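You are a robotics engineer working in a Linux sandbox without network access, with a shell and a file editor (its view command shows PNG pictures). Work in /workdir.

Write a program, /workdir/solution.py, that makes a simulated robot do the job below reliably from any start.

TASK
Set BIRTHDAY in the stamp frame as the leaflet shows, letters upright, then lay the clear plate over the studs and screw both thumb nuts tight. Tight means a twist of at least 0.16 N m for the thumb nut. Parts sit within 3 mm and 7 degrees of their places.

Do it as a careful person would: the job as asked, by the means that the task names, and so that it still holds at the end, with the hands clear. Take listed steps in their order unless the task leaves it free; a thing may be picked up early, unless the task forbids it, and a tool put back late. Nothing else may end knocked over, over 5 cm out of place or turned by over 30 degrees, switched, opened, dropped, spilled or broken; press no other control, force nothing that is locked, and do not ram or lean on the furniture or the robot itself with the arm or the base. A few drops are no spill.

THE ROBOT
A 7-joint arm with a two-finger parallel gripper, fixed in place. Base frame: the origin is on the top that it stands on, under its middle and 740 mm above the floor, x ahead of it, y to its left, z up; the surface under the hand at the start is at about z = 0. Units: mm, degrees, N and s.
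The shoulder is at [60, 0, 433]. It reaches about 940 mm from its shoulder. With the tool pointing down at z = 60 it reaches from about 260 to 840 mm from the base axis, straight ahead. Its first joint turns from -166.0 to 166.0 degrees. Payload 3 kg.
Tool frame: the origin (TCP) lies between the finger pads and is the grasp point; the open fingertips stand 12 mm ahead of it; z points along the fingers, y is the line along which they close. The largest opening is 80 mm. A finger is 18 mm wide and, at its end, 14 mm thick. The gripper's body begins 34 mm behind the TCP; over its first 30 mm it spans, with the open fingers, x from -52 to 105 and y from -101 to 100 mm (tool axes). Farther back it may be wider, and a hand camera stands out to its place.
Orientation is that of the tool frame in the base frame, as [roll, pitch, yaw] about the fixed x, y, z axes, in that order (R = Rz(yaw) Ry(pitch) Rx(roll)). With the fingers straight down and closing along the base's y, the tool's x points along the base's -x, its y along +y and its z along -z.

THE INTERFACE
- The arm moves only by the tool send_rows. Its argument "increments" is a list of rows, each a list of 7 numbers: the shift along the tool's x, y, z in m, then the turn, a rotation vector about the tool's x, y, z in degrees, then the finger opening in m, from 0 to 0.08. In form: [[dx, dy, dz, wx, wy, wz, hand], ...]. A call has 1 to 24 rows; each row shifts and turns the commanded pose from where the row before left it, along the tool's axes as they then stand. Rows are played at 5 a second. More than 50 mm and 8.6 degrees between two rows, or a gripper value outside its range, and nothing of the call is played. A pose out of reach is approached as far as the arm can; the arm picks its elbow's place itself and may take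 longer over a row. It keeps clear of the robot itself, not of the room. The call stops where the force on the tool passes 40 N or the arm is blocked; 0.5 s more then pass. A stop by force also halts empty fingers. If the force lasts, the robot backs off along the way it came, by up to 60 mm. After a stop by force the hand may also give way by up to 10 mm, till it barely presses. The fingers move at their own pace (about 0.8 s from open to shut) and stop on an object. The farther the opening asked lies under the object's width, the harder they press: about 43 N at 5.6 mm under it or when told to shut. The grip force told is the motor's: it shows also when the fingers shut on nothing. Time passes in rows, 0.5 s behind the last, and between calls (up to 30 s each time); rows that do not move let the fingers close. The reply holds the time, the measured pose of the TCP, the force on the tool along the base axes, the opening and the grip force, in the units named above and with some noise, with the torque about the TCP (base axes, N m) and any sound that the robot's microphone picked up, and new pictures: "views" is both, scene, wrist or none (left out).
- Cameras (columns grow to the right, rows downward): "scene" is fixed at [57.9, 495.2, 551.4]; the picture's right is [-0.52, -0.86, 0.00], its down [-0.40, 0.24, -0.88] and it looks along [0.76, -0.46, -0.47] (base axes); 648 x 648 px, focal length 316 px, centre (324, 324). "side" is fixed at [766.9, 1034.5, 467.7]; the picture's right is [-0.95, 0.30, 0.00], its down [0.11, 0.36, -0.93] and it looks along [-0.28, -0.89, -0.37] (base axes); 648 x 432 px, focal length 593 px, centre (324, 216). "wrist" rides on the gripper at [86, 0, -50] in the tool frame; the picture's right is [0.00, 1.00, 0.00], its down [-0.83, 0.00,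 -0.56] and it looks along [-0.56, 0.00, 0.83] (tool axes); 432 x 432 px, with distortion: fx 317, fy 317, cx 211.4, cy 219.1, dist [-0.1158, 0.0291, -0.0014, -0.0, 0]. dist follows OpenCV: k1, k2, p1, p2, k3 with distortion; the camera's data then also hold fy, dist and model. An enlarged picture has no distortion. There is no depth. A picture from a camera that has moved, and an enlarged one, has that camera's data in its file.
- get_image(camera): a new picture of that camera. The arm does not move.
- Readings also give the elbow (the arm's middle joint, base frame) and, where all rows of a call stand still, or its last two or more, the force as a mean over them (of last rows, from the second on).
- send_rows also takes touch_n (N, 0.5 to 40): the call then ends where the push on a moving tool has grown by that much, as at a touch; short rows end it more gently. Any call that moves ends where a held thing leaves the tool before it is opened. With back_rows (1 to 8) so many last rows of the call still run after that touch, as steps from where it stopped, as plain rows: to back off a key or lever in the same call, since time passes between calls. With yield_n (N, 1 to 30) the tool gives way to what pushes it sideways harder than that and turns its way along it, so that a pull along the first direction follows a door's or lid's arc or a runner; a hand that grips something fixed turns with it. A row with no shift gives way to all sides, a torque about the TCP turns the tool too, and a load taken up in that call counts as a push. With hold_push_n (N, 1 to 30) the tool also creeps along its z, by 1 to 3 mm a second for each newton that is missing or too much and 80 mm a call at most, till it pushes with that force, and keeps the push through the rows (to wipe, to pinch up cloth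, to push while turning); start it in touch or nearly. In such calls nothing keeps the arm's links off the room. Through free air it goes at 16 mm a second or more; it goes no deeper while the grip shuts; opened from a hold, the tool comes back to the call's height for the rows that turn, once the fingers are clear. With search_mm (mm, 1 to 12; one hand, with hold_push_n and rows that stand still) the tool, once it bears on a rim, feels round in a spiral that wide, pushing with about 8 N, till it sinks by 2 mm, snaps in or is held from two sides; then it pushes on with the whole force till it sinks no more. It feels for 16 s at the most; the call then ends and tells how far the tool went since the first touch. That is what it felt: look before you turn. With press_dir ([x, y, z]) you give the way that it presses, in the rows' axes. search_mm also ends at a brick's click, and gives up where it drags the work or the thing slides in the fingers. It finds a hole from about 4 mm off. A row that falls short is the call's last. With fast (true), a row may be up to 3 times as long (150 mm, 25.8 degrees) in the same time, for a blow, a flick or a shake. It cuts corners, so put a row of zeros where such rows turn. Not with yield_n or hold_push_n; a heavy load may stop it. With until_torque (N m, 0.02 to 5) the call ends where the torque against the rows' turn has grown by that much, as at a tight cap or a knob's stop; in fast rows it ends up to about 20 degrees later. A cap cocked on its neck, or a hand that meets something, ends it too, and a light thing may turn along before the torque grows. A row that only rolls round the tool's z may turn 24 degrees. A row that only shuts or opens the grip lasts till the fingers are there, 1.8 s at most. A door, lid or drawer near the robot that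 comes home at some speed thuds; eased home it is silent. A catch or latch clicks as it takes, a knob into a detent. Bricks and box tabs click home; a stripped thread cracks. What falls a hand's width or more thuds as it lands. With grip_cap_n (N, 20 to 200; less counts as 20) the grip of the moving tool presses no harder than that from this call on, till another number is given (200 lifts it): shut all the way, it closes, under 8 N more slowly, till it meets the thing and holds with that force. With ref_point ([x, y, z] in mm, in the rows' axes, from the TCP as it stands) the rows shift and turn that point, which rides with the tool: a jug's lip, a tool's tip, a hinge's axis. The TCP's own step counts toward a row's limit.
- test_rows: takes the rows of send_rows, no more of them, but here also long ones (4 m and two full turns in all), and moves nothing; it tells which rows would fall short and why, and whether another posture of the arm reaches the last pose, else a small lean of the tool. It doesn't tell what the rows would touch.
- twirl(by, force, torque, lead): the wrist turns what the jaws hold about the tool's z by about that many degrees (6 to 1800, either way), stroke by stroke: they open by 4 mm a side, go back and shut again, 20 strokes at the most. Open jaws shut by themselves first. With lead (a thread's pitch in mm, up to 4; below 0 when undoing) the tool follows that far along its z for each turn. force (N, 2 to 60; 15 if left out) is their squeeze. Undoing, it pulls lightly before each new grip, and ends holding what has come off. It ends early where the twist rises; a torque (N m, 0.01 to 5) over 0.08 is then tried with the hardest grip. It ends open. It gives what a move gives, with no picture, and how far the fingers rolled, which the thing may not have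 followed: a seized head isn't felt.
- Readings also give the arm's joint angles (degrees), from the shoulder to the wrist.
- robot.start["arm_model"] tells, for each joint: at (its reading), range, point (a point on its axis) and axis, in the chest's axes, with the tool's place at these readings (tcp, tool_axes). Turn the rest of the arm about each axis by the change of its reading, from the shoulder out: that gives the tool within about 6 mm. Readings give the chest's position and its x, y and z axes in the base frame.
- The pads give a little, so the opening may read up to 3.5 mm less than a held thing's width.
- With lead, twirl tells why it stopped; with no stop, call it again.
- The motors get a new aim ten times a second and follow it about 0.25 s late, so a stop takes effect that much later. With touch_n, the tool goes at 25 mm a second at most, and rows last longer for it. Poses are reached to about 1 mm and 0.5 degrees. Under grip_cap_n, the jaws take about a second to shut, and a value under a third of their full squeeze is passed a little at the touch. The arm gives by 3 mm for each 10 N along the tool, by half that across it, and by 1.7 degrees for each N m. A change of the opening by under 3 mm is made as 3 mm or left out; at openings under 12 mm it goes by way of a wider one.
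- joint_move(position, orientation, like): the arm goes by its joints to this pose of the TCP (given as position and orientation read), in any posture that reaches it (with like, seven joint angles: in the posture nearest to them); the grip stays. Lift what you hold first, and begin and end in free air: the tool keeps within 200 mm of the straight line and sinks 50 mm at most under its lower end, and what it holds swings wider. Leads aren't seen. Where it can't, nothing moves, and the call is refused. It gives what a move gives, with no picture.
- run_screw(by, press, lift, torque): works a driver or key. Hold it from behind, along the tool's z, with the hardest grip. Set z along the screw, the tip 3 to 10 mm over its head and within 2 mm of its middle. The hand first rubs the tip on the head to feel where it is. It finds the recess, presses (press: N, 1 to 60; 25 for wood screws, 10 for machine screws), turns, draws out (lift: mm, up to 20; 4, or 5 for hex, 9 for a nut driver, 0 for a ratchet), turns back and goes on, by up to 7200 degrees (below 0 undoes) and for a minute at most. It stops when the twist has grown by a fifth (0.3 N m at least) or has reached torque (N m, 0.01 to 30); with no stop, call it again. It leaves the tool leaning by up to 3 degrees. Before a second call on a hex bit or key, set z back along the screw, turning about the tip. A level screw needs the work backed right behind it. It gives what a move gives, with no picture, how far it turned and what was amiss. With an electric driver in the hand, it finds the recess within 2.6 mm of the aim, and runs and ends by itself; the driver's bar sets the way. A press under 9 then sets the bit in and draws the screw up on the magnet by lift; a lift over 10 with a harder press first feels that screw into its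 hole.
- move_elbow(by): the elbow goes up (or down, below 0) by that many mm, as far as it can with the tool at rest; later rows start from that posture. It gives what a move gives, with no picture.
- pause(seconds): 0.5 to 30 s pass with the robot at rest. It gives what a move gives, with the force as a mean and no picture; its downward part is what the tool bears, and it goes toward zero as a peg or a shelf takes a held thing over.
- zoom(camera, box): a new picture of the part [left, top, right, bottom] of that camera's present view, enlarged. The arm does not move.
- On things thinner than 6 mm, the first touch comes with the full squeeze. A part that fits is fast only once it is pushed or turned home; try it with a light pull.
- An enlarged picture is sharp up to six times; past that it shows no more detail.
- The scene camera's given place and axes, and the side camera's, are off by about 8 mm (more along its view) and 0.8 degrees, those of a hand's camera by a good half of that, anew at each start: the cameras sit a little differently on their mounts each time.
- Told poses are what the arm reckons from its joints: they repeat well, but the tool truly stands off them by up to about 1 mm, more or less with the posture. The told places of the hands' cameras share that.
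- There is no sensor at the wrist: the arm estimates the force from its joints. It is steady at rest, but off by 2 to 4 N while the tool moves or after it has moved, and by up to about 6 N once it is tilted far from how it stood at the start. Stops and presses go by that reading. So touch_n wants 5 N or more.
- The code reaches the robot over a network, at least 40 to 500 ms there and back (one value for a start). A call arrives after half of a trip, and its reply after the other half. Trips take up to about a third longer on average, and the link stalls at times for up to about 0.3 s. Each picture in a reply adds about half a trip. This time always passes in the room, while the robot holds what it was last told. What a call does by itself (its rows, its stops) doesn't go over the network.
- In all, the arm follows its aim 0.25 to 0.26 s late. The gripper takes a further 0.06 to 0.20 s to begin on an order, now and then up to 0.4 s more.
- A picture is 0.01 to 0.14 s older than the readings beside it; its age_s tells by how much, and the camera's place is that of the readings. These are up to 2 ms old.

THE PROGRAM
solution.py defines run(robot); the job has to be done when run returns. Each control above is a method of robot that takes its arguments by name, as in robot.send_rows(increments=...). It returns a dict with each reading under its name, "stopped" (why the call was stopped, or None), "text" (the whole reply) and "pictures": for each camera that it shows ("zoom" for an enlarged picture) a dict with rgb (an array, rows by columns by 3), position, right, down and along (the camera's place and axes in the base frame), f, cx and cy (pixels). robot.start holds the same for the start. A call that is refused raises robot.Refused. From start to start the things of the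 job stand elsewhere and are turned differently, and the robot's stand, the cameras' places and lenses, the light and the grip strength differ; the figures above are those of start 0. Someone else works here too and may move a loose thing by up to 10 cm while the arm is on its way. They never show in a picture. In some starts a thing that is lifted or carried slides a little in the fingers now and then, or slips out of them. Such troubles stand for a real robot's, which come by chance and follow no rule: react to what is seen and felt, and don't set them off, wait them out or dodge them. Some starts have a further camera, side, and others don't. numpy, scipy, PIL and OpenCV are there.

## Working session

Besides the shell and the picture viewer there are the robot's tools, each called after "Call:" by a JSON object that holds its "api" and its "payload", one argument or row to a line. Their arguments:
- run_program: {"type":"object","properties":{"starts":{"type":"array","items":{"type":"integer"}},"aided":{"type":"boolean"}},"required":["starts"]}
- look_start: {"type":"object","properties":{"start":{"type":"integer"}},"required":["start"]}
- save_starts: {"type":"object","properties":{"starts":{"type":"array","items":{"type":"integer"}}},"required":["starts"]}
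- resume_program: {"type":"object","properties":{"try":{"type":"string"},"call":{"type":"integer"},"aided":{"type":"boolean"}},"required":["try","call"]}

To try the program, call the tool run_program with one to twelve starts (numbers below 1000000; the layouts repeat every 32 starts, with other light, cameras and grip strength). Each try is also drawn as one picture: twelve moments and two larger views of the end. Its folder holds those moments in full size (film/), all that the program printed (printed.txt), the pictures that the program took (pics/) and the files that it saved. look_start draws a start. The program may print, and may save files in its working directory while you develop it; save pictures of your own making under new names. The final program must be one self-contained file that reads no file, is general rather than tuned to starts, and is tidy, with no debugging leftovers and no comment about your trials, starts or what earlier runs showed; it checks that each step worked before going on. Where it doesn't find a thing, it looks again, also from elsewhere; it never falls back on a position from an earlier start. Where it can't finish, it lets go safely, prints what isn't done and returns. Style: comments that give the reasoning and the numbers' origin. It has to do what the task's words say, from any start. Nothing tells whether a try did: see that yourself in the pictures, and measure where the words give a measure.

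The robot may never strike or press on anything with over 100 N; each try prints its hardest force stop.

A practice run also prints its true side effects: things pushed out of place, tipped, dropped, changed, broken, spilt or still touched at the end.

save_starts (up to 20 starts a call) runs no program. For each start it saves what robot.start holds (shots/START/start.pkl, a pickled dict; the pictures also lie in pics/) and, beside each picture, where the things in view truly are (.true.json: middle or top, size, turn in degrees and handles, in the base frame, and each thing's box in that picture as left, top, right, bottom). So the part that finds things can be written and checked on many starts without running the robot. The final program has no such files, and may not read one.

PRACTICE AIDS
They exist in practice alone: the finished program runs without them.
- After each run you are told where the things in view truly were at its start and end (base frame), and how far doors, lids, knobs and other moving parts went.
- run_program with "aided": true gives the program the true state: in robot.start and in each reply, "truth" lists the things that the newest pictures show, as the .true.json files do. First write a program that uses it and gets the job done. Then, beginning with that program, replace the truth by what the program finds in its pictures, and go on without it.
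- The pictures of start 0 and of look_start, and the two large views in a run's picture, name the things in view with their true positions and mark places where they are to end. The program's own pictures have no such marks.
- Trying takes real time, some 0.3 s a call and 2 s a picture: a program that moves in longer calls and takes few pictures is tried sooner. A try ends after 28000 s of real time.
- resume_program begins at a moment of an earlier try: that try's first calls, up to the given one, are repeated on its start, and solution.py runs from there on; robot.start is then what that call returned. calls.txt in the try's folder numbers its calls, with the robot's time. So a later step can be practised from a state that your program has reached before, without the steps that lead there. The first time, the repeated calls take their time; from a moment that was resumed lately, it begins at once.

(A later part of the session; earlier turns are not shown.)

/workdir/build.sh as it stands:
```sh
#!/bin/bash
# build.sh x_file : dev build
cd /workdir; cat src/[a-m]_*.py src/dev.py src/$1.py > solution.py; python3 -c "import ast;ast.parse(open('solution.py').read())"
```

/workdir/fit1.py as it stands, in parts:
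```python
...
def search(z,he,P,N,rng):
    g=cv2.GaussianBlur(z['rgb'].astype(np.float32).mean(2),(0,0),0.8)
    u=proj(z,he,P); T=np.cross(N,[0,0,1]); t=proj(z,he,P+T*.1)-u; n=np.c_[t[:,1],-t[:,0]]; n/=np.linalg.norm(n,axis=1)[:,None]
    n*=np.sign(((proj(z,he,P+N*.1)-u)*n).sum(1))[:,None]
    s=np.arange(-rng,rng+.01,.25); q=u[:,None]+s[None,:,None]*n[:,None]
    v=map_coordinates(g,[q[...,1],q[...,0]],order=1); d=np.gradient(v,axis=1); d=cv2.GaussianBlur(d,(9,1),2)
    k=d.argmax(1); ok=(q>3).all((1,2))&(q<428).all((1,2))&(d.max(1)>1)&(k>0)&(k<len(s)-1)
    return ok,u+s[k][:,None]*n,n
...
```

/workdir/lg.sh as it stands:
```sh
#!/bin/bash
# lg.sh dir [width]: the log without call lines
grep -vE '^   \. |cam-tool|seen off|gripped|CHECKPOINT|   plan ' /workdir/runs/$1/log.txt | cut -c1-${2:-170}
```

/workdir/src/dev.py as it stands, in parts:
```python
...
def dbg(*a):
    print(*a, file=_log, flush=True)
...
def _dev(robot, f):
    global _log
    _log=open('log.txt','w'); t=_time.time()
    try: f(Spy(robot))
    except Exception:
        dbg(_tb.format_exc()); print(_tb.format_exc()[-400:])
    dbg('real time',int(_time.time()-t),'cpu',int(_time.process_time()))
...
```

Call:
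{"api": "run_program", "payload": {
  "starts": [0,1,4,8,10,14,15,16]
}}

```text
start 0: the program ran to its end; ended at 827 s after 541 calls; force stops 0; side effects: none; picture: runs/025_start0/film.png
truly, at the start (base frame, mm): teal letter peg middle [847.0, 283.0, 17.0], turned 136.0 degrees; red letter peg middle [853.0, 228.0, 17.0], turned -176.0 degrees; pink letter peg middle [674.0, 459.0, 17.0], turned 179.0 degrees; green letter peg middle [790.0, 189.0, 17.0], turned -31.0 degrees; purple letter peg middle [727.0, 193.0, 17.0], turned 21.0 degrees; yellow letter peg middle [475.0, 306.0, 17.0], turned -20.0 degrees; orange letter peg middle [495.0, 351.0, 17.0], turned -50.0 degrees; blue letter peg middle [530.0, 421.0, 17.0], turned -137.0 degrees; clear clamp plate middle [606.0, 88.0, 21.0], turned -133.0 degrees; thumb nut middle [488.0, -91.0, 16.0], turned -128.0 degrees; thumb nut middle [657.0, 27.0, 7.0], turned 111.0 degrees; birthday stamp leaflet middle [772.0, -41.0, 133.0], turned -135.0 degrees; green brush head middle [320.0, -225.0, 34.0], turned 45.0 degrees; clamp board middle [568.0, 48.0, 9.0], turned -133.0 degrees; stamp frame middle [444.0, 83.0, 34.0], turned -135.0 degrees; red brush head middle [286.0, -258.0, 34.0], turned 45.0 degrees
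truly, at the end (base frame, mm): teal letter peg middle [438.0, 77.0, 25.0], turned -135.0 degrees; red letter peg middle [486.0, 125.0, 25.0], turned -135.0 degrees; pink letter peg middle [402.0, 41.0, 25.0], turned -135.0 degrees; green letter peg middle [450.0, 89.0, 25.0], turned -135.0 degrees; purple letter peg middle [414.0, 53.0, 25.0], turned -135.0 degrees; yellow letter peg middle [462.0, 101.0, 25.0], turned -135.0 degrees; orange letter peg middle [474.0, 113.0, 25.0], turned -135.0 degrees; blue letter peg middle [426.0, 65.0, 25.0], turned -135.0 degrees; clear clamp plate middle [444.0, 83.0, 44.0], turned -135.0 degrees; thumb nut middle [547.0, -122.0, 9.0], turned -157.0 degrees; thumb nut middle [383.0, 23.0, 54.0], turned 141.0 degrees; stamp frame middle [444.0, 83.0, 34.0], turned -135.0 degrees; clamp board middle [568.0, 48.0, 9.0], turned -133.0 degrees; green brush head middle [320.0, -225.0, 34.0], turned 45.0 degrees; birthday stamp leaflet middle [772.0, -41.0, 133.0], turned -135.0 degrees; brush stand middle [203.0, -157.0, 20.0], turned -135.0 degrees
 in fetch
    move, final = Planner(bench.room, part, grasps).plan(goals, lambda: bench.free_spot(part, part.reach))
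                  ~~~~~~~~~~~~~~~~~~~~~~~~~~~~~~~~~~~~~~^^^^^^^^^^^^^^^^^^^^^^^^^^^^^^^^^^^^^^^^^^^^^^^^^^
  File "solution.py", line 1766, in plan
    raise Trouble('the %s cannot be gripped where it is' % part.name)
<run_path>.Trouble: the second nut cannot be gripped where it is

start 1: the program ran to its end; ended at 1133 s after 665 calls; force stops 0; side effects: none; picture: runs/025_start1/film.png
truly, at the start (base frame, mm): teal letter peg middle [675.0, 315.0, 17.0], turned 36.0 degrees; red letter peg middle [398.0, 333.0, 17.0], turned -150.0 degrees; pink letter peg middle [696.0, 289.0, 17.0], turned -148.0 degrees; green letter peg middle [456.0, 515.0, 17.0], turned -23.0 degrees; purple letter peg middle [593.0, 455.0, 17.0], turned -68.0 degrees; yellow letter peg middle [397.0, 245.0, 17.0], turned 101.0 degrees; orange letter peg middle [612.0, 246.0, 17.0], turned -64.0 degrees; blue letter peg middle [444.0, 435.0, 17.0], turned 157.0 degrees; clear clamp plate middle [592.0, 126.0, 21.0], turned -135.0 degrees; thumb nut middle [298.0, -64.0, 7.0], turned 59.0 degrees; thumb nut middle [602.0, 49.0, 7.0], turned -76.0 degrees; birthday stamp leaflet middle [717.0, -22.0, 133.0], turned -136.0 degrees; clamp board middle [553.0, 87.0, 9.0], turned -135.0 degrees; stamp frame middle [373.0, 83.0, 34.0], turned -135.0 degrees; grey letter peg middle [580.0, 271.0, 23.0], turned -134.0 degrees; letter rack middle [556.0, 294.0, 9.0], turned -134.0 degrees
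truly, at the end (base frame, mm): teal letter peg middle [367.0, 77.0, 25.0], turned -136.0 degrees; red letter peg middle [416.0, 125.0, 25.0], turned -135.0 degrees; pink letter peg middle [331.0, 41.0, 25.0], turned -135.0 degrees; green letter peg middle [379.0, 89.0, 25.0], turned -136.0 degrees; purple letter peg middle [342.0, 53.0, 25.0], turned -135.0 degrees; yellow letter peg middle [391.0, 100.0, 25.0], turned -135.0 degrees; orange letter peg middle [403.0, 112.0, 25.0], turned -135.0 degrees; blue letter peg middle [355.0, 65.0, 25.0], turned -136.0 degrees; clear clamp plate middle [373.0, 84.0, 44.0], turned -136.0 degrees; thumb nut middle [298.0, -64.0, 7.0], turned 59.0 degrees; thumb nut middle [312.0, 22.0, 54.0], turned 164.0 degrees; stamp frame middle [373.0, 83.0, 34.0], turned -135.0 degrees; green brush head middle [249.0, -225.0, 34.0], turned 45.0 degrees; brush stand middle [133.0, -157.0, 20.0], turned -135.0 degrees; clamp board middle [553.0, 87.0, 9.0], turned -135.0 degrees; red brush head middle [216.0, -258.0, 34.0], turned 45.0 degrees
 in fetch
    move, final = Planner(bench.room, part, grasps).plan(goals, lambda: bench.free_spot(part, part.reach))
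                  ~~~~~~~~~~~~~~~~~~~~~~~~~~~~~~~~~~~~~~^^^^^^^^^^^^^^^^^^^^^^^^^^^^^^^^^^^^^^^^^^^^^^^^^^
  File "solution.py", line 1766, in plan
    raise Trouble('the %s cannot be gripped where it is' % part.name)
<run_path>.Trouble: the second nut cannot be gripped where it is

start 4: the program ran to its end; ended at 667 s after 459 calls; force stops 0; side effects: frame nut is still touched; picture: runs/025_start4/film.png
truly, at the start (base frame, mm): teal letter peg middle [459.0, 142.0, 17.0], turned 123.0 degrees; red letter peg middle [321.0, 422.0, 17.0], turned 58.0 degrees; pink letter peg middle [408.0, 244.0, 17.0], turned -176.0 degrees; green letter peg middle [306.0, 101.0, 17.0], turned -9.0 degrees; purple letter peg middle [425.0, 207.0, 17.0], turned -54.0 degrees; yellow letter peg middle [490.0, 369.0, 17.0], turned -159.0 degrees; orange letter peg middle [344.0, 142.0, 17.0], turned 156.0 degrees; blue letter peg middle [133.0, 264.0, 17.0], turned -43.0 degrees; clear clamp plate middle [257.0, 478.0, 21.0], turned 44.0 degrees; thumb nut middle [415.0, 625.0, 16.0], turned 147.0 degrees; thumb nut middle [382.0, 652.0, 16.0], turned -150.0 degrees; clamp board middle [296.0, 517.0, 9.0], turned 44.0 degrees; grey letter peg middle [265.0, 297.0, 23.0], turned 45.0 degrees; birthday stamp leaflet middle [187.0, 648.0, 133.0], turned 45.0 degrees; letter rack middle [288.0, 274.0, 9.0], turned 45.0 degrees; stamp frame middle [475.0, 483.0, 34.0], turned 45.0 degrees
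truly, at the end (base frame, mm): teal letter peg middle [481.0, 488.0, 25.0], turned 45.0 degrees; red letter peg middle [433.0, 440.0, 25.0], turned 44.0 degrees; pink letter peg middle [517.0, 524.0, 25.0], turned 44.0 degrees; green letter peg middle [469.0, 476.0, 25.0], turned 45.0 degrees; purple letter peg middle [506.0, 512.0, 25.0], turned 45.0 degrees; yellow letter peg middle [457.0, 464.0, 25.0], turned 45.0 degrees; orange letter peg middle [445.0, 452.0, 25.0], turned 45.0 degrees; blue letter peg middle [493.0, 500.0, 25.0], turned 45.0 degrees; clear clamp plate middle [476.0, 482.0, 44.0], turned 45.0 degrees; thumb nut middle [538.0, 543.0, 101.0], turned -147.0 degrees; thumb nut middle [382.0, 652.0, 16.0], turned -150.0 degrees; stamp frame middle [475.0, 482.0, 34.0], turned 45.0 degrees; clamp board middle [296.0, 517.0, 9.0], turned 44.0 degrees; brush stand middle [716.0, 723.0, 20.0], turned 45.0 degrees; green brush head middle [599.0, 791.0, 34.0], turned -135.0 degrees; red brush head middle [633.0, 824.0, 34.0], turned -135.0 degrees
w_nut,nut,x)); checkpoint(b,'nut')
                ~~~~~~^^^^^^^^^^^^^^^^^^^
  File "solution.py", line 1919, in insist
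    raise last
  File "solution.py", line 1914, in insist
    recover(bench)
    ~~~~~~~^^^^^^^
  File "solution.py", line 1905, in recover
    raise Trouble('the %s cannot be put down as it is held' % part.name)
<run_path>.Trouble: the first nut cannot be put down as it is held

start 8: the program ran to its end; ended at 1282 s after 938 calls; force stops 0; side effects: none; picture: runs/025_start8/film.png
truly, at the start (base frame, mm): teal letter peg middle [561.0, 156.0, 17.0], turned 135.0 degrees; red letter peg middle [467.0, 156.0, 17.0], turned 74.0 degrees; pink letter peg middle [499.0, 184.0, 17.0], turned 40.0 degrees; green letter peg middle [432.0, 187.0, 17.0], turned -94.0 degrees; purple letter peg middle [581.0, 387.0, 17.0], turned -32.0 degrees; yellow letter peg middle [506.0, 286.0, 17.0], turned -150.0 degrees; orange letter peg middle [345.0, 540.0, 17.0], turned -142.0 degrees; blue letter peg middle [411.0, 100.0, 17.0], turned 43.0 degrees; clear clamp plate middle [316.0, 416.0, 21.0], turned 45.0 degrees; thumb nut middle [238.0, 433.0, 7.0], turned 146.0 degrees; thumb nut middle [494.0, 654.0, 7.0], turned 67.0 degrees; brown letter peg middle [354.0, 222.0, 23.0], turned 45.0 degrees; letter rack middle [359.0, 274.0, 9.0], turned 45.0 degrees; grey letter peg middle [335.0, 297.0, 23.0], turned 45.0 degrees
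truly, at the end (base frame, mm): teal letter peg middle [551.0, 488.0, 25.0], turned 45.0 degrees; red letter peg middle [503.0, 441.0, 25.0], turned 45.0 degrees; pink letter peg middle [588.0, 524.0, 25.0], turned 45.0 degrees; green letter peg middle [539.0, 476.0, 25.0], turned 45.0 degrees; purple letter peg middle [576.0, 512.0, 25.0], turned 45.0 degrees; yellow letter peg middle [527.0, 464.0, 25.0], turned 45.0 degrees; orange letter peg middle [515.0, 453.0, 25.0], turned 45.0 degrees; blue letter peg middle [563.0, 500.0, 25.0], turned 45.0 degrees; clear clamp plate middle [545.0, 482.0, 44.0], turned 45.0 degrees; thumb nut middle [485.0, 422.0, 54.0], turned 30.0 degrees; thumb nut middle [607.0, 543.0, 54.0], turned 0.0 degrees; stamp frame middle [546.0, 482.0, 34.0], turned 45.0 degrees; clamp board middle [354.0, 455.0, 9.0], turned 45.0 degrees; grey letter peg middle [335.0, 297.0, 23.0], turned 45.0 degrees; letter rack middle [359.0, 274.0, 9.0], turned 45.0 degrees; brown letter peg middle [354.0, 222.0, 23.0], turned 45.0 degrees
done 938 1282.2

start 10: the program ran to its end; ended at 1456 s after 800 calls; force stops 0; side effects: none; picture: runs/025_start10/film.png
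truly, at the start (base frame, mm): teal letter peg middle [590.0, 449.0, 17.0], turned 151.0 degrees; red letter peg middle [414.0, 167.0, 17.0], turned -141.0 degrees; pink letter peg middle [464.0, 240.0, 17.0], turned -158.0 degrees; green letter peg middle [566.0, 274.0, 17.0], turned -101.0 degrees; purple letter peg middle [273.0, 207.0, 17.0], turned -22.0 degrees; yellow letter peg middle [312.0, 404.0, 17.0], turned -66.0 degrees; orange letter peg middle [432.0, 295.0, 17.0], turned 125.0 degrees; blue letter peg middle [200.0, 396.0, 17.0], turned -86.0 degrees; clear clamp plate middle [327.0, 511.0, 21.0], turned 45.0 degrees; thumb nut middle [526.0, 617.0, 7.0], turned -115.0 degrees; thumb nut middle [626.0, 487.0, 7.0], turned 85.0 degrees; grey letter peg middle [335.0, 368.0, 23.0], turned 45.0 degrees; brown letter peg middle [354.0, 293.0, 23.0], turned 45.0 degrees; letter rack middle [359.0, 345.0, 9.0], turned 45.0 degrees; clamp board middle [366.0, 550.0, 9.0], turned 45.0 degrees; stamp frame middle [546.0, 553.0, 34.0], turned 45.0 degrees
truly, at the end (base frame, mm): teal letter peg middle [552.0, 560.0, 25.0], turned 45.0 degrees; red letter peg middle [504.0, 512.0, 25.0], turned 45.0 degrees; pink letter peg middle [588.0, 596.0, 25.0], turned 45.0 degrees; green letter peg middle [540.0, 548.0, 25.0], turned 45.0 degrees; purple letter peg middle [576.0, 584.0, 25.0], turned 45.0 degrees; yellow letter peg middle [528.0, 536.0, 25.0], turned 45.0 degrees; orange letter peg middle [516.0, 524.0, 25.0], turned 45.0 degrees; blue letter peg middle [564.0, 572.0, 25.0], turned 45.0 degrees; clear clamp plate middle [546.0, 553.0, 44.0], turned 45.0 degrees; thumb nut middle [485.0, 493.0, 54.0], turned -80.0 degrees; thumb nut middle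 [607.0, 614.0, 54.0], turned 62.0 degrees; stamp frame middle [546.0, 554.0, 34.0], turned 45.0 degrees; clamp board middle [366.0, 550.0, 9.0], turned 45.0 degrees; grey letter peg middle [335.0, 368.0, 23.0], turned 45.0 degrees; letter rack middle [359.0, 345.0, 9.0], turned 45.0 degrees; brown letter peg middle [354.0, 293.0, 23.0], turned 45.0 degrees
done 800 1456.1

start 14: the program ran to its end; ended at 1247 s after 773 calls; force stops 0; side effects: none; picture: runs/025_start14/film.png
truly, at the start (base frame, mm): teal letter peg middle [425.0, 380.0, 17.0], turned 80.0 degrees; red letter peg middle [146.0, 342.0, 17.0], turned -140.0 degrees; pink letter peg middle [238.0, 286.0, 17.0], turned -43.0 degrees; green letter peg middle [482.0, 174.0, 17.0], turned 95.0 degrees; purple letter peg middle [369.0, 106.0, 17.0], turned -134.0 degrees; yellow letter peg middle [280.0, 306.0, 17.0], turned 50.0 degrees; orange letter peg middle [629.0, 270.0, 17.0], turned -106.0 degrees; blue letter peg middle [393.0, 411.0, 17.0], turned 142.0 degrees; clear clamp plate middle [327.0, 440.0, 21.0], turned 45.0 degrees; thumb nut middle [439.0, 636.0, 7.0], turned -157.0 degrees; thumb nut middle [622.0, 397.0, 7.0], turned 55.0 degrees; grey letter peg middle [336.0, 297.0, 23.0], turned 45.0 degrees; brown letter peg middle [354.0, 222.0, 23.0], turned 45.0 degrees; letter rack middle [359.0, 274.0, 9.0], turned 45.0 degrees; clamp board middle [366.0, 479.0, 9.0], turned 45.0 degrees; stamp frame middle [546.0, 483.0, 34.0], turned 45.0 degrees
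truly, at the end (base frame, mm): teal letter peg middle [552.0, 489.0, 25.0], turned 45.0 degrees; red letter peg middle [504.0, 441.0, 25.0], turned 45.0 degrees; pink letter peg middle [589.0, 525.0, 25.0], turned 45.0 degrees; green letter peg middle [540.0, 477.0, 25.0], turned 44.0 degrees; purple letter peg middle [577.0, 513.0, 25.0], turned 45.0 degrees; yellow letter peg middle [528.0, 465.0, 25.0], turned 45.0 degrees; orange letter peg middle [516.0, 453.0, 25.0], turned 45.0 degrees; blue letter peg middle [565.0, 501.0, 25.0], turned 45.0 degrees; clear clamp plate middle [547.0, 483.0, 44.0], turned 45.0 degrees; thumb nut middle [485.0, 422.0, 54.0], turned 93.0 degrees; thumb nut middle [608.0, 543.0, 54.0], turned 91.0 degrees; stamp frame middle [546.0, 483.0, 34.0], turned 45.0 degrees; clamp board middle [366.0, 479.0, 9.0], turned 45.0 degrees; grey letter peg middle [336.0, 297.0, 23.0], turned 45.0 degrees; letter rack middle [359.0, 274.0, 9.0], turned 45.0 degrees; brown letter peg middle [354.0, 222.0, 23.0], turned 45.0 degrees
done 773 1246.5

start 15: the program ran to its end; ended at 1984 s after 1606 calls; force stops 0; side effects: none; picture: runs/025_start15/film.png
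truly, at the start (base frame, mm): teal letter peg middle [381.0, 399.0, 17.0], turned 118.0 degrees; red letter peg middle [164.0, 469.0, 17.0], turned 137.0 degrees; pink letter peg middle [282.0, 269.0, 17.0], turned -178.0 degrees; green letter peg middle [480.0, 377.0, 17.0], turned -143.0 degrees; purple letter peg middle [10.0, 445.0, 17.0], turned 158.0 degrees; yellow letter peg middle [477.0, 545.0, 17.0], turned -174.0 degrees; orange letter peg middle [397.0, 485.0, 17.0], turned -13.0 degrees; blue letter peg middle [328.0, 304.0, 17.0], turned 121.0 degrees; clear clamp plate middle [134.0, 570.0, 21.0], turned 39.0 degrees; thumb nut middle [395.0, 328.0, 7.0], turned 72.0 degrees; thumb nut middle [373.0, 750.0, 7.0], turned -44.0 degrees; grey letter peg middle [194.0, 439.0, 23.0], turned 45.0 degrees; brown letter peg middle [212.0, 364.0, 23.0], turned 45.0 degrees; letter rack middle [217.0, 415.0, 9.0], turned 45.0 degrees; clamp board middle [177.0, 605.0, 9.0], turned 39.0 degrees
truly, at the end (base frame, mm): teal letter peg middle [411.0, 631.0, 25.0], turned 45.0 degrees; red letter peg middle [363.0, 583.0, 25.0], turned 44.0 degrees; pink letter peg middle [447.0, 667.0, 25.0], turned 45.0 degrees; green letter peg middle [399.0, 619.0, 25.0], turned 45.0 degrees; purple letter peg middle [435.0, 655.0, 25.0], turned 44.0 degrees; yellow letter peg middle [387.0, 607.0, 25.0], turned 45.0 degrees; orange letter peg middle [375.0, 595.0, 25.0], turned 45.0 degrees; blue letter peg middle [423.0, 643.0, 25.0], turned 44.0 degrees; clear clamp plate middle [404.0, 625.0, 44.0], turned -135.0 degrees; thumb nut middle [466.0, 685.0, 54.0], turned 136.0 degrees; thumb nut middle [344.0, 564.0, 54.0], turned 148.0 degrees; stamp frame middle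 [405.0, 624.0, 34.0], turned 45.0 degrees; clamp board middle [177.0, 605.0, 9.0], turned 39.0 degrees; grey letter peg middle [194.0, 439.0, 23.0], turned 45.0 degrees; letter rack middle [217.0, 415.0, 9.0], turned 45.0 degrees; brown letter peg middle [212.0, 364.0, 23.0], turned 45.0 degrees
done 1606 1984.0

start 16: the program ran to its end; ended at 1293 s after 904 calls; force stops 0; side effects: none; picture: runs/025_start16/film.png
truly, at the start (base frame, mm): teal letter peg middle [523.0, 530.0, 17.0], turned 59.0 degrees; red letter peg middle [474.0, 109.0, 17.0], turned 60.0 degrees; pink letter peg middle [392.0, 270.0, 17.0], turned 48.0 degrees; green letter peg middle [427.0, 61.0, 17.0], turned 152.0 degrees; purple letter peg middle [534.0, 168.0, 17.0], turned -18.0 degrees; yellow letter peg middle [750.0, 339.0, 17.0], turned -138.0 degrees; orange letter peg middle [411.0, 235.0, 17.0], turned -142.0 degrees; blue letter peg middle [360.0, 396.0, 17.0], turned 173.0 degrees; clear clamp plate middle [638.0, 171.0, 21.0], turned -135.0 degrees; thumb nut middle [773.0, 374.0, 7.0], turned 142.0 degrees; thumb nut middle [520.0, 87.0, 16.0], turned 99.0 degrees; stamp frame middle [444.0, 154.0, 34.0], turned -135.0 degrees; clamp board middle [599.0, 132.0, 9.0], turned -135.0 degrees; birthday stamp leaflet middle [762.0, 57.0, 133.0], turned -133.0 degrees; green brush head middle [320.0, -154.0, 34.0], turned 45.0 degrees; grey letter peg middle [654.0, 339.0, 23.0], turned -135.0 degrees
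truly, at the end (base frame, mm): teal letter peg middle [438.0, 148.0, 25.0], turned -135.0 degrees; red letter peg middle [487.0, 196.0, 25.0], turned -135.0 degrees; pink letter peg middle [402.0, 113.0, 25.0], turned -135.0 degrees; green letter peg middle [450.0, 160.0, 25.0], turned -135.0 degrees; purple letter peg middle [414.0, 125.0, 25.0], turned -135.0 degrees; yellow letter peg middle [462.0, 172.0, 25.0], turned -135.0 degrees; orange letter peg middle [475.0, 184.0, 25.0], turned -135.0 degrees; blue letter peg middle [426.0, 137.0, 25.0], turned -135.0 degrees; clear clamp plate middle [445.0, 154.0, 44.0], turned -136.0 degrees; thumb nut middle [505.0, 214.0, 54.0], turned -65.0 degrees; thumb nut middle [383.0, 93.0, 54.0], turned 101.0 degrees; stamp frame middle [444.0, 154.0, 34.0], turned -135.0 degrees; clamp board middle [599.0, 132.0, 9.0], turned -135.0 degrees; grey letter peg middle [654.0, 339.0, 23.0], turned -135.0 degrees; letter rack middle [631.0, 362.0, 9.0], turned -135.0 degrees; brown letter peg middle [636.0, 414.0, 23.0], turned -135.0 degrees
done 904 1292.5
```

```bash
cd /workdir; for s in 0 1 4 8 10 14 15 16; do echo == $s; ./lg.sh 025_start$s 170 | grep -E "TROUBLE|STROKES|TWIST|SLID|real time|MOVE .*nut|tip felt|fell short" ; done; for s in 8 15; do ./lg.sh 025_start$s 200 | grep -E "stroke" | cut -c1-130 | awk 'NR%3==0' | head -24; done
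```

```text
== 0
   held peg B across 2.34 y 0.20 ray -1.10 pivot 2.9 met 0.96 SLID
   held peg T across 1.42 y 0.21 ray 1.12 pivot 1.3 met 1.00 SLID
   held peg H across 2.95 y 0.12 ray -1.91 pivot -0.2 met 1.00 SLID
TROUBLE the arm was stopped: stopped in row 8: the held thing left the tool; the commanded pose is now the measured one
   held peg A across 1.69 y 0.19 ray -0.43 pivot 2.3 met 0.93 SLID
MOVE first nut final cost 0.0 width 23 tool in part [0. 0. 1.] lean 0 0 start 0.0 end 0.0 place 0.0 cpu 33
   tip felt 0.12284866524491633 stopped in row 4: the force on the tool changed by as much as was asked; the commanded pose now lies on the row's line, as far along as th
STROKES span 180 lean 0 tool in part [0. 0. 1.] opening 35 cost 0.0 cpu 38
TWIST 0.2193726072658111
MOVE second nut final cost 0.0 width 23 tool in part [0. 0. 1.] lean 0 0 start 0.0 end 0.0 place 0.0 cpu 40
TROUBLE the arm was stopped: stopped in row 6: the held thing left the tool; the commanded pose is now the measured one
    dbg('TWIST',insist(b,screw_nut,nut,x)); checkpoint(b,'nut')
real time 906 cpu 84
== 1
MOVE first nut final cost 2.1 width 23 tool in part [3.08 0.   3.46] lean 19 19 start 0.5 end 1.1 place 0.0 cpu 28
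   tip felt 0.19184948624263143 stopped in row 5: the force on the tool changed by as much as was asked; the commanded pose now lies on the row's line, as far along as th
STROKES span 90 lean 20 tool in part [3.08 0.   3.46] opening 35 cost 1.7 cpu 30
TWIST 0.21091802122630032
    dbg('TWIST',insist(b,screw_nut,nut,x)); checkpoint(b,'nut')
real time 1168 cpu 65
== 4
MOVE first nut final cost 0.0 width 23 tool in part [0. 0. 1.] lean 0 0 start 0.0 end 0.0 place 0.0 cpu 25
   held first nut across -4.77 y -0.11 ray 0.24 pivot 24.8 met 0.87 SLID
   held first nut across 4.55 y -1.11 ray -1.03 pivot -24.7 met 0.97 SLID
   held first nut across -4.59 y -0.01 ray 0.25 pivot 24.9 met 0.85 SLID
   held first nut across 4.63 y -1.09 ray -1.19 pivot -24.8 met 0.99 SLID
TROUBLE the first nut has slid too far in the fingers
   held first nut across -4.66 y -0.00 ray 0.49 pivot 24.4 met 0.72 SLID
MOVE first nut final cost 0.0 width 23 tool in part [0. 0. 1.] lean 0 0 start 0.0 end 0.0 place 0.0 cpu 28
   held first nut across -5.20 y 0.08 ray -0.63 pivot 25.6 met 0.80 SLID
   held first nut across 4.64 y -1.26 ray -1.13 pivot -25.4 met 1.00 SLID
   held first nut across -4.39 y 0.00 ray -0.63 pivot 25.5 met 0.86 SLID
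   held first nut across 4.43 y -1.28 ray -1.24 pivot -25.5 met 1.00 SLID
TROUBLE the first nut has slid too far in the fingers
   held first nut across -4.30 y 0.00 ray -1.79 pivot 25.4 met 0.79 SLID
MOVE first nut final cost 0.0 width 23 tool in part [0. 0. 1.] lean 0 0 start 0.0 end 0.0 place 0.0 cpu 31
   held first nut across -5.27 y 0.05 ray 1.35 pivot 23.8 met 0.82 SLID
   held first nut across 4.42 y -1.31 ray -1.18 pivot -24.4 met 1.00 SLID
   held first nut across -4.70 y 0.10 ray 3.36 pivot 23.6 met 0.75 SLID
   held first nut across 4.63 y -1.30 ray -3.42 pivot -23.7 met 1.00 SLID
TROUBLE the first nut has slid too far in the fingers
   held first nut across -4.62 y -0.01 ray 1.54 pivot 24.4 met 0.77 SLID
MOVE first nut final cost 0.0 width 23 tool in part [0. 0. 1.] lean 0 0 start 0.0 end 0.0 place 0.0 cpu 34
   held first nut across -4.86 y 0.31 ray -1.17 pivot 25.0 met 0.77 SLID
   held first nut across 4.53 y -1.49 ray -1.47 pivot -25.2 met 1.00 SLID
   held first nut across -4.21 y 0.65 ray -4.10 pivot 25.5 met 0.78 SLID
   held first nut across 4.37 y -2.14 ray 1.66 pivot -25.5 met 1.00 SLID
TROUBLE the first nut has slid too far in the fingers
   held first nut across -4.77 y 0.82 ray 6.51 pivot 24.2 met 0.79 SLID
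MOVE first nut final cost 0.0 width 23 tool in part [0. 0. 1.] lean 0 0 start 0.0 end 0.0 place 0.0 cpu 37
   held first nut across -4.39 y 0.41 ray -2.53 pivot 25.6 met 0.81 SLID
   held first nut across 4.03 y -0.50 ray -3.82 pivot -21.2 met 0.71 SLID
   held first nut across -3.79 y 0.65 ray -1.35 pivot 21.8 met 0.78 SLID
   held first nut across 4.16 y -1.96 ray 2.23 pivot -25.8 met 0.80 SLID
TROUBLE the first nut has slid too far in the fingers
   held first nut across -4.76 y 0.73 ray 6.86 pivot 23.6 met 0.78 SLID
MOVE first nut final cost 0.0 width 23 tool in part [0. 0. 1.] lean 0 0 start 0.0 end 0.0 place 0.0 cpu 39
   held first nut across -4.55 y 0.12 ray 0.56 pivot 24.7 met 0.80 SLID
   held first nut across 4.58 y -1.30 ray -2.14 pivot -25.1 met 1.00 SLID
   held first nut across -4.25 y 0.29 ray -1.80 pivot 25.1 met 0.76 SLID
   held first nut across 3.88 y -0.39 ray -4.51 pivot -19.8 met 0.76 SLID
TROUBLE the first nut has slid too far in the fingers
TROUBLE the first nut cannot be put down as it is held
TROUBLE the first nut cannot be put down as it is held
    dbg('TWIST',insist(b,screw_nut,nut,x)); checkpoint(b,'nut')
real time 675 cpu 42
== 8
MOVE first nut final cost 1.1 width 23 tool in part [-1.04  0.    0.91] lean 10 10 start 0.9 end 0.3 place 0.0 cpu 23
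   tip felt 0.39620961486859585 stopped in row 5: the force on the tool changed by as much as was asked; the commanded pose now lies on the row's line, as far along as th
STROKES span 180 lean 0 tool in part [0. 0. 1.] opening 35 cost 0.3 cpu 25
TWIST 0.21018447616440522
MOVE second nut final cost 0.0 width 23 tool in part [0. 0. 1.] lean 0 0 start 0.0 end 0.0 place 0.0 cpu 26
TROUBLE the arm was stopped: stopped in row 4: the held thing left the tool; the commanded pose is now the measured one
MOVE second nut final cost 0.0 width 23 tool in part [0. 0. 1.] lean 0 0 start 0.0 end 0.0 place 0.0 cpu 28
   held second nut across 1.87 y 0.19 ray 0.64 pivot -0.2 met 1.00 SLID
   tip felt 1.0394463474005278 stopped in row 4: the force on the tool changed by as much as was asked; the commanded pose now lies on the row's line, as far along as the
STROKES span 180 lean 0 tool in part [0. 0. 1.] opening 35 cost 0.0 cpu 31
TWIST 0.21962552216032255
real time 1470 cpu 32
== 10
MOVE first nut final cost 2.3 width 23 tool in part [-3.8   0.    3.16] lean 25 25 start 0.6 end 1.2 place 0.0 cpu 28
   tip felt -0.20354749200875233 stopped in row 5: the force on the tool changed by as much as was asked; the commanded pose now lies on the row's line, as far along as t
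STROKES span 90 lean 25 tool in part [-3.8   0.    3.16] opening 35 cost 1.7 cpu 30
TWIST 0.2848512777976503
MOVE second nut final cost 2.8 width 23 tool in part [-0.52  0.    0.98] lean 4 4 start 2.6 end 0.1 place 0.0 cpu 35
   tip felt 0.4992730566748804 stopped in row 5: the force on the tool changed by as much as was asked; the commanded pose now lies on the row's line, as far along as the
STROKES span 180 lean 0 tool in part [0. 0. 1.] opening 35 cost 0.0 cpu 37
TWIST 0.3292786817878989
real time 1593 cpu 38
== 14
MOVE first nut final cost 0.2 width 23 tool in part [0. 0. 1.] lean 0 0 start 0.0 end 0.2 place 0.0 cpu 26
TROUBLE the arm was stopped: stopped in row 4: the held thing left the tool; the commanded pose is now the measured one
MOVE first nut final cost 0.2 width 23 tool in part [0. 0. 1.] lean 0 0 start 0.0 end 0.2 place 0.0 cpu 26
TROUBLE the first nut is not where it was
MOVE first nut final cost 0.2 width 23 tool in part [0. 0. 1.] lean 0 0 start 0.0 end 0.2 place 0.0 cpu 27
   tip felt -0.0005413782256908917 None
STROKES span 180 lean 0 tool in part [0. 0. 1.] opening 35 cost 0.3 cpu 29
TWIST 0.21931069904246903
MOVE second nut final cost 0.0 width 23 tool in part [0. 0. 1.] lean 0 0 start 0.0 end 0.0 place 0.0 cpu 30
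   tip felt -0.10153368957077191 stopped in row 5: the force on the tool changed by as much as was asked; the commanded pose now lies on the row's line, as far along as t
STROKES span 180 lean 0 tool in part [0. 0. 1.] opening 35 cost 0.0 cpu 33
TWIST 0.2606521031396487
real time 1427 cpu 33
== 15
MOVE first nut final cost 1.1 width 23 tool in part [-1.04  0.    0.91] lean 10 10 start 0.5 end 0.7 place 0.0 cpu 26
   tip felt 0.5020858104955579 stopped in row 5: the force on the tool changed by as much as was asked; the commanded pose now lies on the row's line, as far along as the
STROKES span 90 lean 14 tool in part [-2.33  0.    3.69] opening 35 cost 0.9 cpu 28
TWIST 0.24048223435600444
MOVE second nut final cost 2.2 width 23 tool in part [3.8  0.   3.16] lean 25 25 start 1.1 end 0.6 place 0.0 cpu 31
   tip felt -0.09878911528147682 stopped in row 5: the force on the tool changed by as much as was asked; the commanded pose now lies on the row's line, as far along as t
STROKES span 180 lean 0 tool in part [0. 0. 1.] opening 35 cost 0.0 cpu 33
TWIST 0.21045002936341495
real time 2164 cpu 35
== 16
   held peg B across 2.00 y 0.34 ray 0.21 pivot 0.8 met 0.98 SLID
MOVE first nut final cost 0.0 width 23 tool in part [0. 0. 1.] lean 0 0 start 0.0 end 0.0 place 0.0 cpu 36
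   tip felt -0.0015360928865959522 stopped in row 4: the force on the tool changed by as much as was asked; the commanded pose now lies on the row's line, as far along as
STROKES span 180 lean 0 tool in part [0. 0. 1.] opening 35 cost 0.0 cpu 41
TWIST 0.2291951760288519
MOVE second nut final cost 1.6 width 23 tool in part [3.08 0.   3.46] lean 20 19 start 0.6 end 0.5 place 0.0 cpu 44
   tip felt 0.7117399156976063 stopped in row 5: the force on the tool changed by as much as was asked; the commanded pose now lies on the row's line, as far along as the
STROKES span 180 lean 0 tool in part [0. 0. 1.] opening 35 cost 0.0 cpu 50
TWIST 0.22072492055960896
real time 1617 cpu 51
   stroke left 4.30 twist -0.01 [23.2, 23.2] open [0.5 0.2 0.1] drift [ 0.12 -0.    0.  ]
   stroke left 2.80 twist -0.04 [23.0, 23.0] open [ 0.4 -0.2  0.2] drift [ 0.23 -0.04  0.  ]
   stroke left 1.30 twist 0.00 [21.9, 21.9] open [0.4 0.  0. ] drift [ 0.42 -0.17  0.  ]
   stroke left -0.03 twist 0.16 [21.7, 21.7, 21.7, 21.7, 21.7, 21.7, 21.7, 21.7, 21.7, 21.7, 21.7, 21.7, 21.7, 21.7, 21.7, 21.8, 2
   stroke left -0.28 twist 0.17 [23.2, 22.9, 22.1, 21.7, 22.6] open [-0.7 -0.6  0.8] drift [ 0.46 -0.23  0.  ]
   stroke left -0.53 twist 0.20 [23.2, 23.0, 22.2, 21.7, 22.4] open [ 0.5 -0.4  0.1] drift [ 0.46 -0.23  0.  ]
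   stroke left 4.80 twist 0.01 [21.9, 21.9] open [ 1.9 -1.3  0.3] drift [ 0.27 -0.14  0.  ]
   stroke left 3.30 twist -0.02 [21.9, 21.9] open [-0.1 -0.1  0.3] drift [ 0.55 -0.32  0.  ]
   stroke left 1.80 twist -0.01 [21.9, 21.9] open [ 0.4 -0.7 -0.2] drift [ 0.51 -0.3   0.  ]
   stroke left 0.30 twist -0.01 [21.9, 21.9] open [0.3 0.1 0.2] drift [ 0.54 -0.34  0.  ]
   stroke left -0.12 twist 0.06 [22.7, 23.1] open [ 2.6  2.2 -0.2] drift [ 0.56 -0.33  0.  ]
   stroke left -0.18 twist 0.19 [22.6, 23.1] open [ 3.1  1.8 -0.3] drift [ 0.56 -0.33  0.  ]
   stroke left -0.24 twist 0.13 [22.6, 23.1] open [2.4 2.5 0. ] drift [ 0.56 -0.33  0.  ]
   stroke left -0.30 twist 0.14 [22.6, 23.1] open [2.1 2.1 0. ] drift [ 0.56 -0.33  0.  ]
   stroke left -0.37 twist 0.13 [22.4, 23.0] open [ 1.3 -0.1  0. ] drift [ 0.56 -0.33  0.  ]
   stroke left -0.43 twist 0.14 [22.4, 23.0] open [0.7 3.3 1.7] drift [ 0.56 -0.33  0.  ]
   stroke left -0.49 twist 0.22 [22.3, 23.0] open [ 0.2  1.4 -0.1] drift [ 0.56 -0.33  0.  ]
   stroke left 5.05 twist -0.02 [21.9, 21.9] open [0.2 0.1 0.2] drift [0.43 0.35 0.  ]
   stroke left 4.30 twist -0.04 [21.9, 21.9] open [ 2.8  2.2 -0.2] drift [0.51 0.43 0.  ]
   stroke left 3.55 twist 0.00 [21.9, 21.9] open [ 0.  -0.6  0.2] drift [0.82 0.72 0.  ]
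   stroke left 2.80 twist -0.03 [21.9, 21.9] open [0.3 0.  0. ] drift [0.83 0.72 0.  ]
   stroke left 2.05 twist 0.00 [21.9, 21.9] open [ 0.  -0.6  0.2] drift [0.84 0.74 0.  ]
   stroke left 1.30 twist 0.00 [21.9, 21.9] open [0.6 0.2 0.1] drift [0.79 0.66 0.  ]
   stroke left 0.55 twist -0.01 [21.9, 21.9] open [ 0.4 -0.1  0.1] drift [0.81 0.68 0.  ]
   stroke left -0.03 twist 0.15 [21.6, 21.6, 21.6, 21.6, 21.9] open [-1.1 -0.8  0.4] drift [0.89 0.7  0.  ]
   stroke left -0.20 twist -0.02 [22.7, 23.2] open [ 1.4  1.8 -0.4] drift [0.89 0.7  0.  ]
   stroke left -0.47 twist 0.19 [22.7, 23.2] open [1.6 2.4 2.2] drift [0.89 0.7  0.  ]
   stroke left -0.53 twist 0.10 [22.7, 23.2] open [2.5 3.3 1.8] drift [0.89 0.7  0.  ]
   stroke left -0.60 twist 0.16 [22.7, 23.2] open [ 0.7  0.5 -0.4] drift [0.89 0.7  0.  ]
   stroke left -0.66 twist 0.13 [22.7, 23.2] open [1.2 0.5 0. ] drift [0.89 0.7  0.  ]
   stroke left -0.72 twist 0.13 [22.7, 23.2] open [ 1.3  0.8 -0.4] drift [0.89 0.7  0.  ]
   stroke left -0.78 twist 0.21 [22.7, 23.2] open [ 2.2  0.3 -0.3] drift [0.89 0.7  0.  ]
   stroke left -0.85 twist 0.20 [22.4, 23.2] open [2.7 2.7 0. ] drift [0.89 0.7  0.  ]
   stroke left -0.91 twist 0.14 [22.4, 23.2] open [2.8 3.5 0.2] drift [0.89 0.7  0.  ]
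   stroke left 4.80 twist 0.01 [21.9, 21.9] open [ 0.6 -3.4  1.5] drift [-0.02 -0.03  0.  ]
   stroke left 3.30 twist -0.03 [21.9, 21.9] open [ 0.1 -0.4 -0.1] drift [ 0.02 -0.26  0.  ]
   stroke left 1.80 twist -0.10 [21.9, 21.9] open [0.1 0.  0.2] drift [ 0.13 -0.53  0.  ]
   stroke left 0.30 twist -0.03 [21.9, 21.9] open [ 0.1 -0.3  0. ] drift [ 0.1  -0.58  0.  ]
   stroke left -0.22 twist 0.12 [23.0, 23.2, 23.2, 22.7, 21.9, 22.4] open [1.1 0.2 0.6] drift [ 0.11 -0.61  0.  ]
   stroke left -0.39 twist 0.01 [23.0, 23.5] open [-0.4 -0.2  0.5] drift [ 0.11 -0.61  0.  ]
   stroke left -0.66 twist 0.10 [23.0, 23.2, 23.2, 22.7, 21.9, 21.9, 22.7] open [-0.6  0.3  0.3] drift [ 0.11 -0.61  0.  ]
```

```bash
cd /workdir && python3 - <<'E'
import re
for s in (8,16):
    L=open(f'runs/025_start{s}/log.txt').read().split('\n')
    i=[k for k,l in enumerate(L) if l.startswith('TWIST')][0]
    j=[k for k,l in enumerate(L[:i]) if 'stroke left' in l and l.count(',')==1 and float(l.split()[2])>0.1][-1]
    out=[]
    for l in L[j:i]:
        m=re.search(r'\. (\d+) (\w+) (\d+) .*Mz(\S+) g(\S+)/(\S+)',l)
        if m: out.append(f"{m[2][0]}{m[3]}:{m[4]}/{m[5]}/{float(m[6]):.0f}")
        elif 'stroke' in l: out.append('\n  '+l[:32]+'\n')
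    print(s,' '.join(out))
E
for s in 0 1 4 8 10 14 15 16; do grep -oE " g[0-9.]+/[0-9.]+" runs/025_start$s/log.txt | cut -d/ -f2 | sort -n | tail -1; done
```

```text
8 
     stroke left 0.30 twist -0.02 
 s13:-0.04/34.9/0 s12:0.09/34.9/0 s2:0.09/34.9/0 s2:0.1/34.9/0 s2:0.1/34.9/0 s2:0.18/34.9/0 s1:0.17/21.7/30 s1:0.05/21.7/30 s1:0.0/21.7/30 s1:-0.05/21.7/30 s1:0.04/21.7/30 s1:0.02/21.7/30 s1:-0.02/21.7/30 s1:-0.07/21.7/30 s1:-0.05/21.7/30 s1:-0.03/21.7/29 s1:0.05/21.7/30 s1:0.16/21.7/30 s1:0.23/21.7/30 s1:0.2/21.7/31 s1:0.24/21.7/30 s1:0.31/21.8/30 s1:0.21/22.7/30 p0:0.1/22.7/30 s1:-0.08/34.6/0 p0:-0.06/34.6/0 s1:-0.07/34.6/0 
     stroke left -0.03 twist 0.16 
 s17:-0.03/34.6/0 s2:-0.04/34.6/0 s1:-0.07/23.2/30 s1:-0.06/22.8/30 s1:-0.21/21.9/30 s1:0.23/21.8/30 s1:0.17/22.6/30 p0:0.09/22.6/30 s1:-0.06/34.6/0 p0:-0.06/34.6/0 s1:-0.06/34.6/0 
     stroke left -0.12 twist 0.15 
 s5:0.02/34.6/0 s2:0.02/34.6/0 s1:0.0/23.2/30 s1:-0.02/22.8/30 s1:-0.2/21.9/29 s1:0.37/21.7/30 s1:0.23/22.6/30 p0:0.14/22.6/30 s1:0.03/34.6/0 p0:0.03/34.6/0 s1:0.03/34.6/0 
     stroke left -0.20 twist 0.11 
 s5:-0.05/34.6/0 s2:-0.03/34.6/0 s2:-0.07/34.6/0 s2:-0.07/34.6/0 s2:-0.05/34.6/0 s1:-0.04/23.2/30 s1:0.06/22.9/30 s1:-0.02/22.1/30 s1:0.36/21.7/30 s1:0.28/22.6/30 p0:0.18/22.6/30 s1:0.02/35.5/0 p0:0.01/35.5/0 s1:0.01/35.5/0 
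     stroke left -0.28 twist 0.17 
 s5:0.0/35.5/0 s2:0.01/35.5/0 s2:-0.05/35.5/0 s1:-0.07/23.2/30 s1:-0.12/22.9/30 s1:-0.1/22.1/30 s1:0.19/21.7/29 s1:0.16/22.6/30 p0:0.07/22.6/30 s1:-0.1/35.5/0 p0:-0.1/35.5/0 s1:-0.1/35.5/0 
     stroke left -0.37 twist 0.17 
 s5:0.1/35.5/0 s2:0.1/35.5/0 s1:0.09/23.2/30 s1:0.01/22.9/30 s1:-0.14/22.1/30 s1:0.28/21.7/29 s1:0.4/22.6/30 p0:0.29/22.4/30 s1:0.13/35.4/0 p0:0.12/35.4/0 s1:0.11/35.4/0 
     stroke left -0.45 twist 0.17 
 s5:-0.05/35.4/0 s2:-0.04/35.4/0 s1:-0.05/23.2/30 s1:0.0/23.0/30 s1:-0.11/22.2/30 s1:0.15/21.7/30 s1:0.19/22.4/30 p0:0.12/22.4/30 s1:-0.08/35.4/0 p0:-0.08/35.4/0 s1:-0.07/35.4/0 
     stroke left -0.53 twist 0.20 
 s5:-0.02/35.4/0 s2:-0.01/35.4/0 s1:-0.01/23.2/30 s1:0.01/23.0/30 s1:-0.01/22.3/30 s1:0.18/21.7/30 s1:0.19/22.3/30 p0:0.14/22.3/30 s1:-0.06/35.3/0 p0:-0.07/35.3/0 s1:-0.07/35.3/0 
     stroke left -0.62 twist 0.21 
 s4:-0.06/35.3/0 p0:-0.07/35.3/0
16 
     stroke left 0.30 twist -0.03 
 s13:-0.1/35.0/0 s12:-0.23/35.0/0 s2:-0.24/35.0/0 s1:-0.22/21.8/20 s1:0.18/21.8/20 s1:-0.2/21.8/20 s1:-0.15/21.8/20 s1:-0.07/21.8/20 s1:0.0/21.8/20 s1:-0.35/21.8/20 s1:-0.15/21.8/20 s1:-0.26/21.8/20 s1:-0.14/21.8/20 s1:0.05/21.8/20 s1:-0.07/21.8/20 s1:-0.11/21.8/20 s1:0.05/21.8/20 s1:0.01/21.8/20 s1:0.01/21.8/20 s1:0.15/21.8/20 s1:-0.04/21.8/20 s1:-0.04/22.0/19 s1:0.12/22.9/20 p0:0.05/22.9/20 s1:-0.12/34.8/0 p0:-0.13/34.8/0 s1:-0.13/34.8/0 
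     stroke left -0.10 twist 0.18 
 s20:-0.16/34.8/0 s2:-0.16/34.8/0 s1:-0.08/22.0/20 s1:0.12/22.9/20 p0:0.08/22.9/20 s1:-0.16/34.8/0 p0:-0.15/34.8/0 s1:-0.17/34.8/0 
     stroke left -0.12 twist 0.23 
 s4:-0.15/34.8/0 p0:-0.15/34.8/0
38.0
22.7
28.3
30.6
29.6
28.7
25.7
20.7
```

```bash
cd /workdir && grep -n -B30 "stroke left -0.10" runs/025_start16/log.txt | head -10 | cut -c1-260; grep -n -A12 -m1 "stroke left -0.10" runs/025_start16/log.txt | cut -c1-200; ls runs/025_start16/*.pkl | grep ck
```

```text
545-   . 438 pause 0 {'seconds': 0.5} t682.7 p[383.9, 92.6, 61.5] o[-179.9, -0.1, 120.5] F[-1.1, 0.0, -1.6] Mz-0.04 g35.0/0.1 q[16, 33, 13, 148, 77, -7, 9]  
546-   . 439 send_ 1  t683.6 p[383.9, 92.6, 61.5] o[-179.9, -0.1, 120.5] F[-0.8, -0.2, -1.4] Mz-0.05 g35.0/0.0 q[16, 33, 13, 148, 77, -7, 9]  
547-   stroke left 0.30 twist -0.03 [22.0, 22.0] open [0.3 0.  0.2] drift [-0.35 -0.31  0.  ]
548-   . 440 send_ 13  t686.8 p[383.6, 93.3, 61.7] o[-179.9, 0.0, -149.1] F[0.3, -0.5, -0.3] Mz-0.1 g35.0/0.0 q[12, 31, 10, 157, 32, -9, -41]  
549-   . 441 send_ 12  t689.9 p[383.8, 93.2, 62.7] o[179.8, 0.0, -59.4] F[0.5, -0.8, -0.8] Mz-0.23 g35.0/0.1 q[17, 30, -3, 158, -11, -9, -95]  
550-   . 442 send_ 2  t690.9 p[383.8, 92.9, 62.2] o[179.8, 0.1, -59.4] F[1.0, -0.9, -0.8] Mz-0.24 g35.0/0.0 q[17, 30, -3, 158, -11, -9, -95]  
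551-   . 443 send_ 1 {'grip_cap_n': 38} t691.9 p[383.8, 92.9, 62.2] o[179.8, 0.1, -59.4] F[1.4, -0.5, -1.0] Mz-0.22 g21.8/20.2 q[17, 30, -3, 158, -11, -9, -95]  
552-   . 444 send_ 1  t692.7 p[383.8, 93.0, 62.2] o[179.8, 0.1, -67.1] F[-1.2, 0.2, -0.2] Mz0.18 g21.8/20.4 q[16, 30, -2, 158, -7, -9, -90]  
553-   . 445 send_ 1  t693.6 p[383.6, 92.7, 62.2] o[179.8, 0.1, -74.3] F[0.5, -2.8, -0.4] Mz-0.2 g21.8/19.6 q[16, 30, -1, 158, -4, -9, -85]  
554-   . 446 send_ 1  t694.4 p[383.5, 93.0, 62.2] o[179.8, 0.1, -81.9] F[1.0, -0.6, -0.1] Mz-0.15 g21.8/19.8 q[15, 30, 0, 158, -1, -9, -80]  
575:   stroke left -0.10 twist 0.18 [21.8, 21.8, 21.8, 21.8, 21.8, 21.8, 21.8, 21.8, 21.8, 21.8, 21.8, 21.8, 21.8, 21.8, 21.8, 21.8, 21.8, 21.8, 22.0, 22.9] open [-0.4  1.2  3. ] drift [-0.32 -0.31  0
576-   . 467 send_ 20  t716.5 p[383.9, 93.1, 61.5] o[179.6, 0.1, -59.3] F[-0.4, 0.1, -0.7] Mz-0.16 g34.8/0.0 q[17, 31, -5, 158, -18, -9, -90]  
577-   . 468 send_ 2  t717.5 p[384.0, 93.1, 61.6] o[179.6, 0.1, -59.6] F[-0.2, 0.2, -0.7] Mz-0.16 g34.8/0.1 q[17, 31, -5, 158, -18, -9, -89]  
578-   . 469 send_ 1 {'grip_cap_n': 41} t718.8 p[383.9, 93.1, 61.6] o[179.5, 0.1, -59.5] F[-0.4, 0.1, -0.3] Mz-0.08 g22.0/19.7 q[17, 31, -5, 158, -18, -9, -89]  
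579-   . 470 send_ 1  t719.6 p[384.0, 92.8, 61.8] o[179.7, -0.1, -66.7] F[-1.4, -2.1, 0.7] Mz0.12 g22.9/19.7 q[17, 31, -4, 158, -14, -9, -85]  
580-   . 471 pause 0 {'seconds': 0.5} t720.7 p[384.0, 92.7, 61.8] o[179.7, -0.1, -66.8] F[-1.1, -1.5, 0.5] Mz0.08 g22.9/19.9 q[17, 31, -4, 158, -14, -9, -85]  
581-   . 472 send_ 1  t721.8 p[384.0, 92.7, 61.8] o[179.7, -0.1, -66.8] F[0.6, -1.6, -0.6] Mz-0.16 g34.8/0.0 q[17, 31, -4, 158, -14, -9, -85]  
582-   . 473 pause 0 {'seconds': 0.5} t722.9 p[384.0, 92.8, 61.8] o[179.7, -0.1, -66.8] F[0.6, -1.6, -0.7] Mz-0.15 g34.8/0.0 q[17, 31, -4, 158, -14, -9, -85]  
583-   . 474 send_ 1  t723.7 p[384.0, 92.7, 61.8] o[179.7, -0.1, -66.8] F[0.6, -1.5, -0.6] Mz-0.17 g34.8/0.1 q[17, 31, -4, 158, -14, -9, -85]  
584-   stroke left -0.12 twist 0.23 [22.0, 22.9] open [-1.7  0.1  1.2] drift [-0.32 -0.31  0.  ]
585-   . 475 send_ 4  t725.2 p[383.8, 92.7, 111.3] o[179.7, -0.1, -66.8] F[0.2, -0.5, -1.0] Mz-0.15 g34.8/0.1 q[13, 19, -1, 162, -16, -1, -85]  
586-   . 476 pause 0 {'seconds': 0.5} t726.3 p[383.8, 92.8, 111.1] o[179.7, -0.1, -66.8] F[0.1, -0.5, -0.8] Mz-0.15 g34.8/0.2 q[13, 19, -1, 162, -16, -1, -85]  
587-   . 477 zoom
runs/025_start16/ck277.pkl
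runs/025_start16/ck300.pkl
runs/025_start16/ck477.pkl
runs/025_start16/ck75.pkl
runs/025_start16/ck903.pkl
```

```bash
cd /workdir && cat > src/x_t.py <<'E'

def job(robot):
    def row(a,g,dz=0): return [0,0,dz/1000,0,0,a,g/1000]
    def show(tag,r):
        n=[t for t in r.get('truth',[]) if 'nut' in t['name'] and abs(t['centre'][0]-384)<10]
        dbg('X',tag,'hand %.1f'%r['orientation'][2],'gap',r['finger_gap'],r['finger_force'],'Mz',r['moment'][2],'nut',[(t['yaw'],t['centre'][2]) for t in n], (r['stopped'] or '')[:40],[k for k in r if 'sound' in k or 'hear' in k])
    show('grip',robot.send_rows(increments=[row(0,0)],grip_cap_n=200,views='wrist'))
    show('run',robot.send_rows(increments=[row(8,0,0.02)]*12,views='wrist'))
    for k in range(22):
        show('step',robot.send_rows(increments=[row(3,0)],views='wrist'))
    show('open',robot.send_rows(increments=[row(0,35)],views='wrist'))
    for speed,n in ((8,11),(24,4)):
        robot.send_rows(increments=[row(-22,35)]*4)
        show('grip',robot.send_rows(increments=[row(0,0)],views='wrist'))
        show('speed %d'%speed,robot.send_rows(increments=[row(speed,0)]*n,views='wrist'))
        show('open',robot.send_rows(increments=[row(0,35)],views='wrist'))
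    robot.send_rows(increments=[row(-22,35)]*4)
    r=robot.twirl(by=90,force=60,torque=0.3); dbg(r['text'][:900])
    show('twirl',robot.send_rows(increments=[row(0,35)],views='wrist'))
def run(robot): _dev(robot,job)
E
./build.sh x_t
```

```text
(no output)
```

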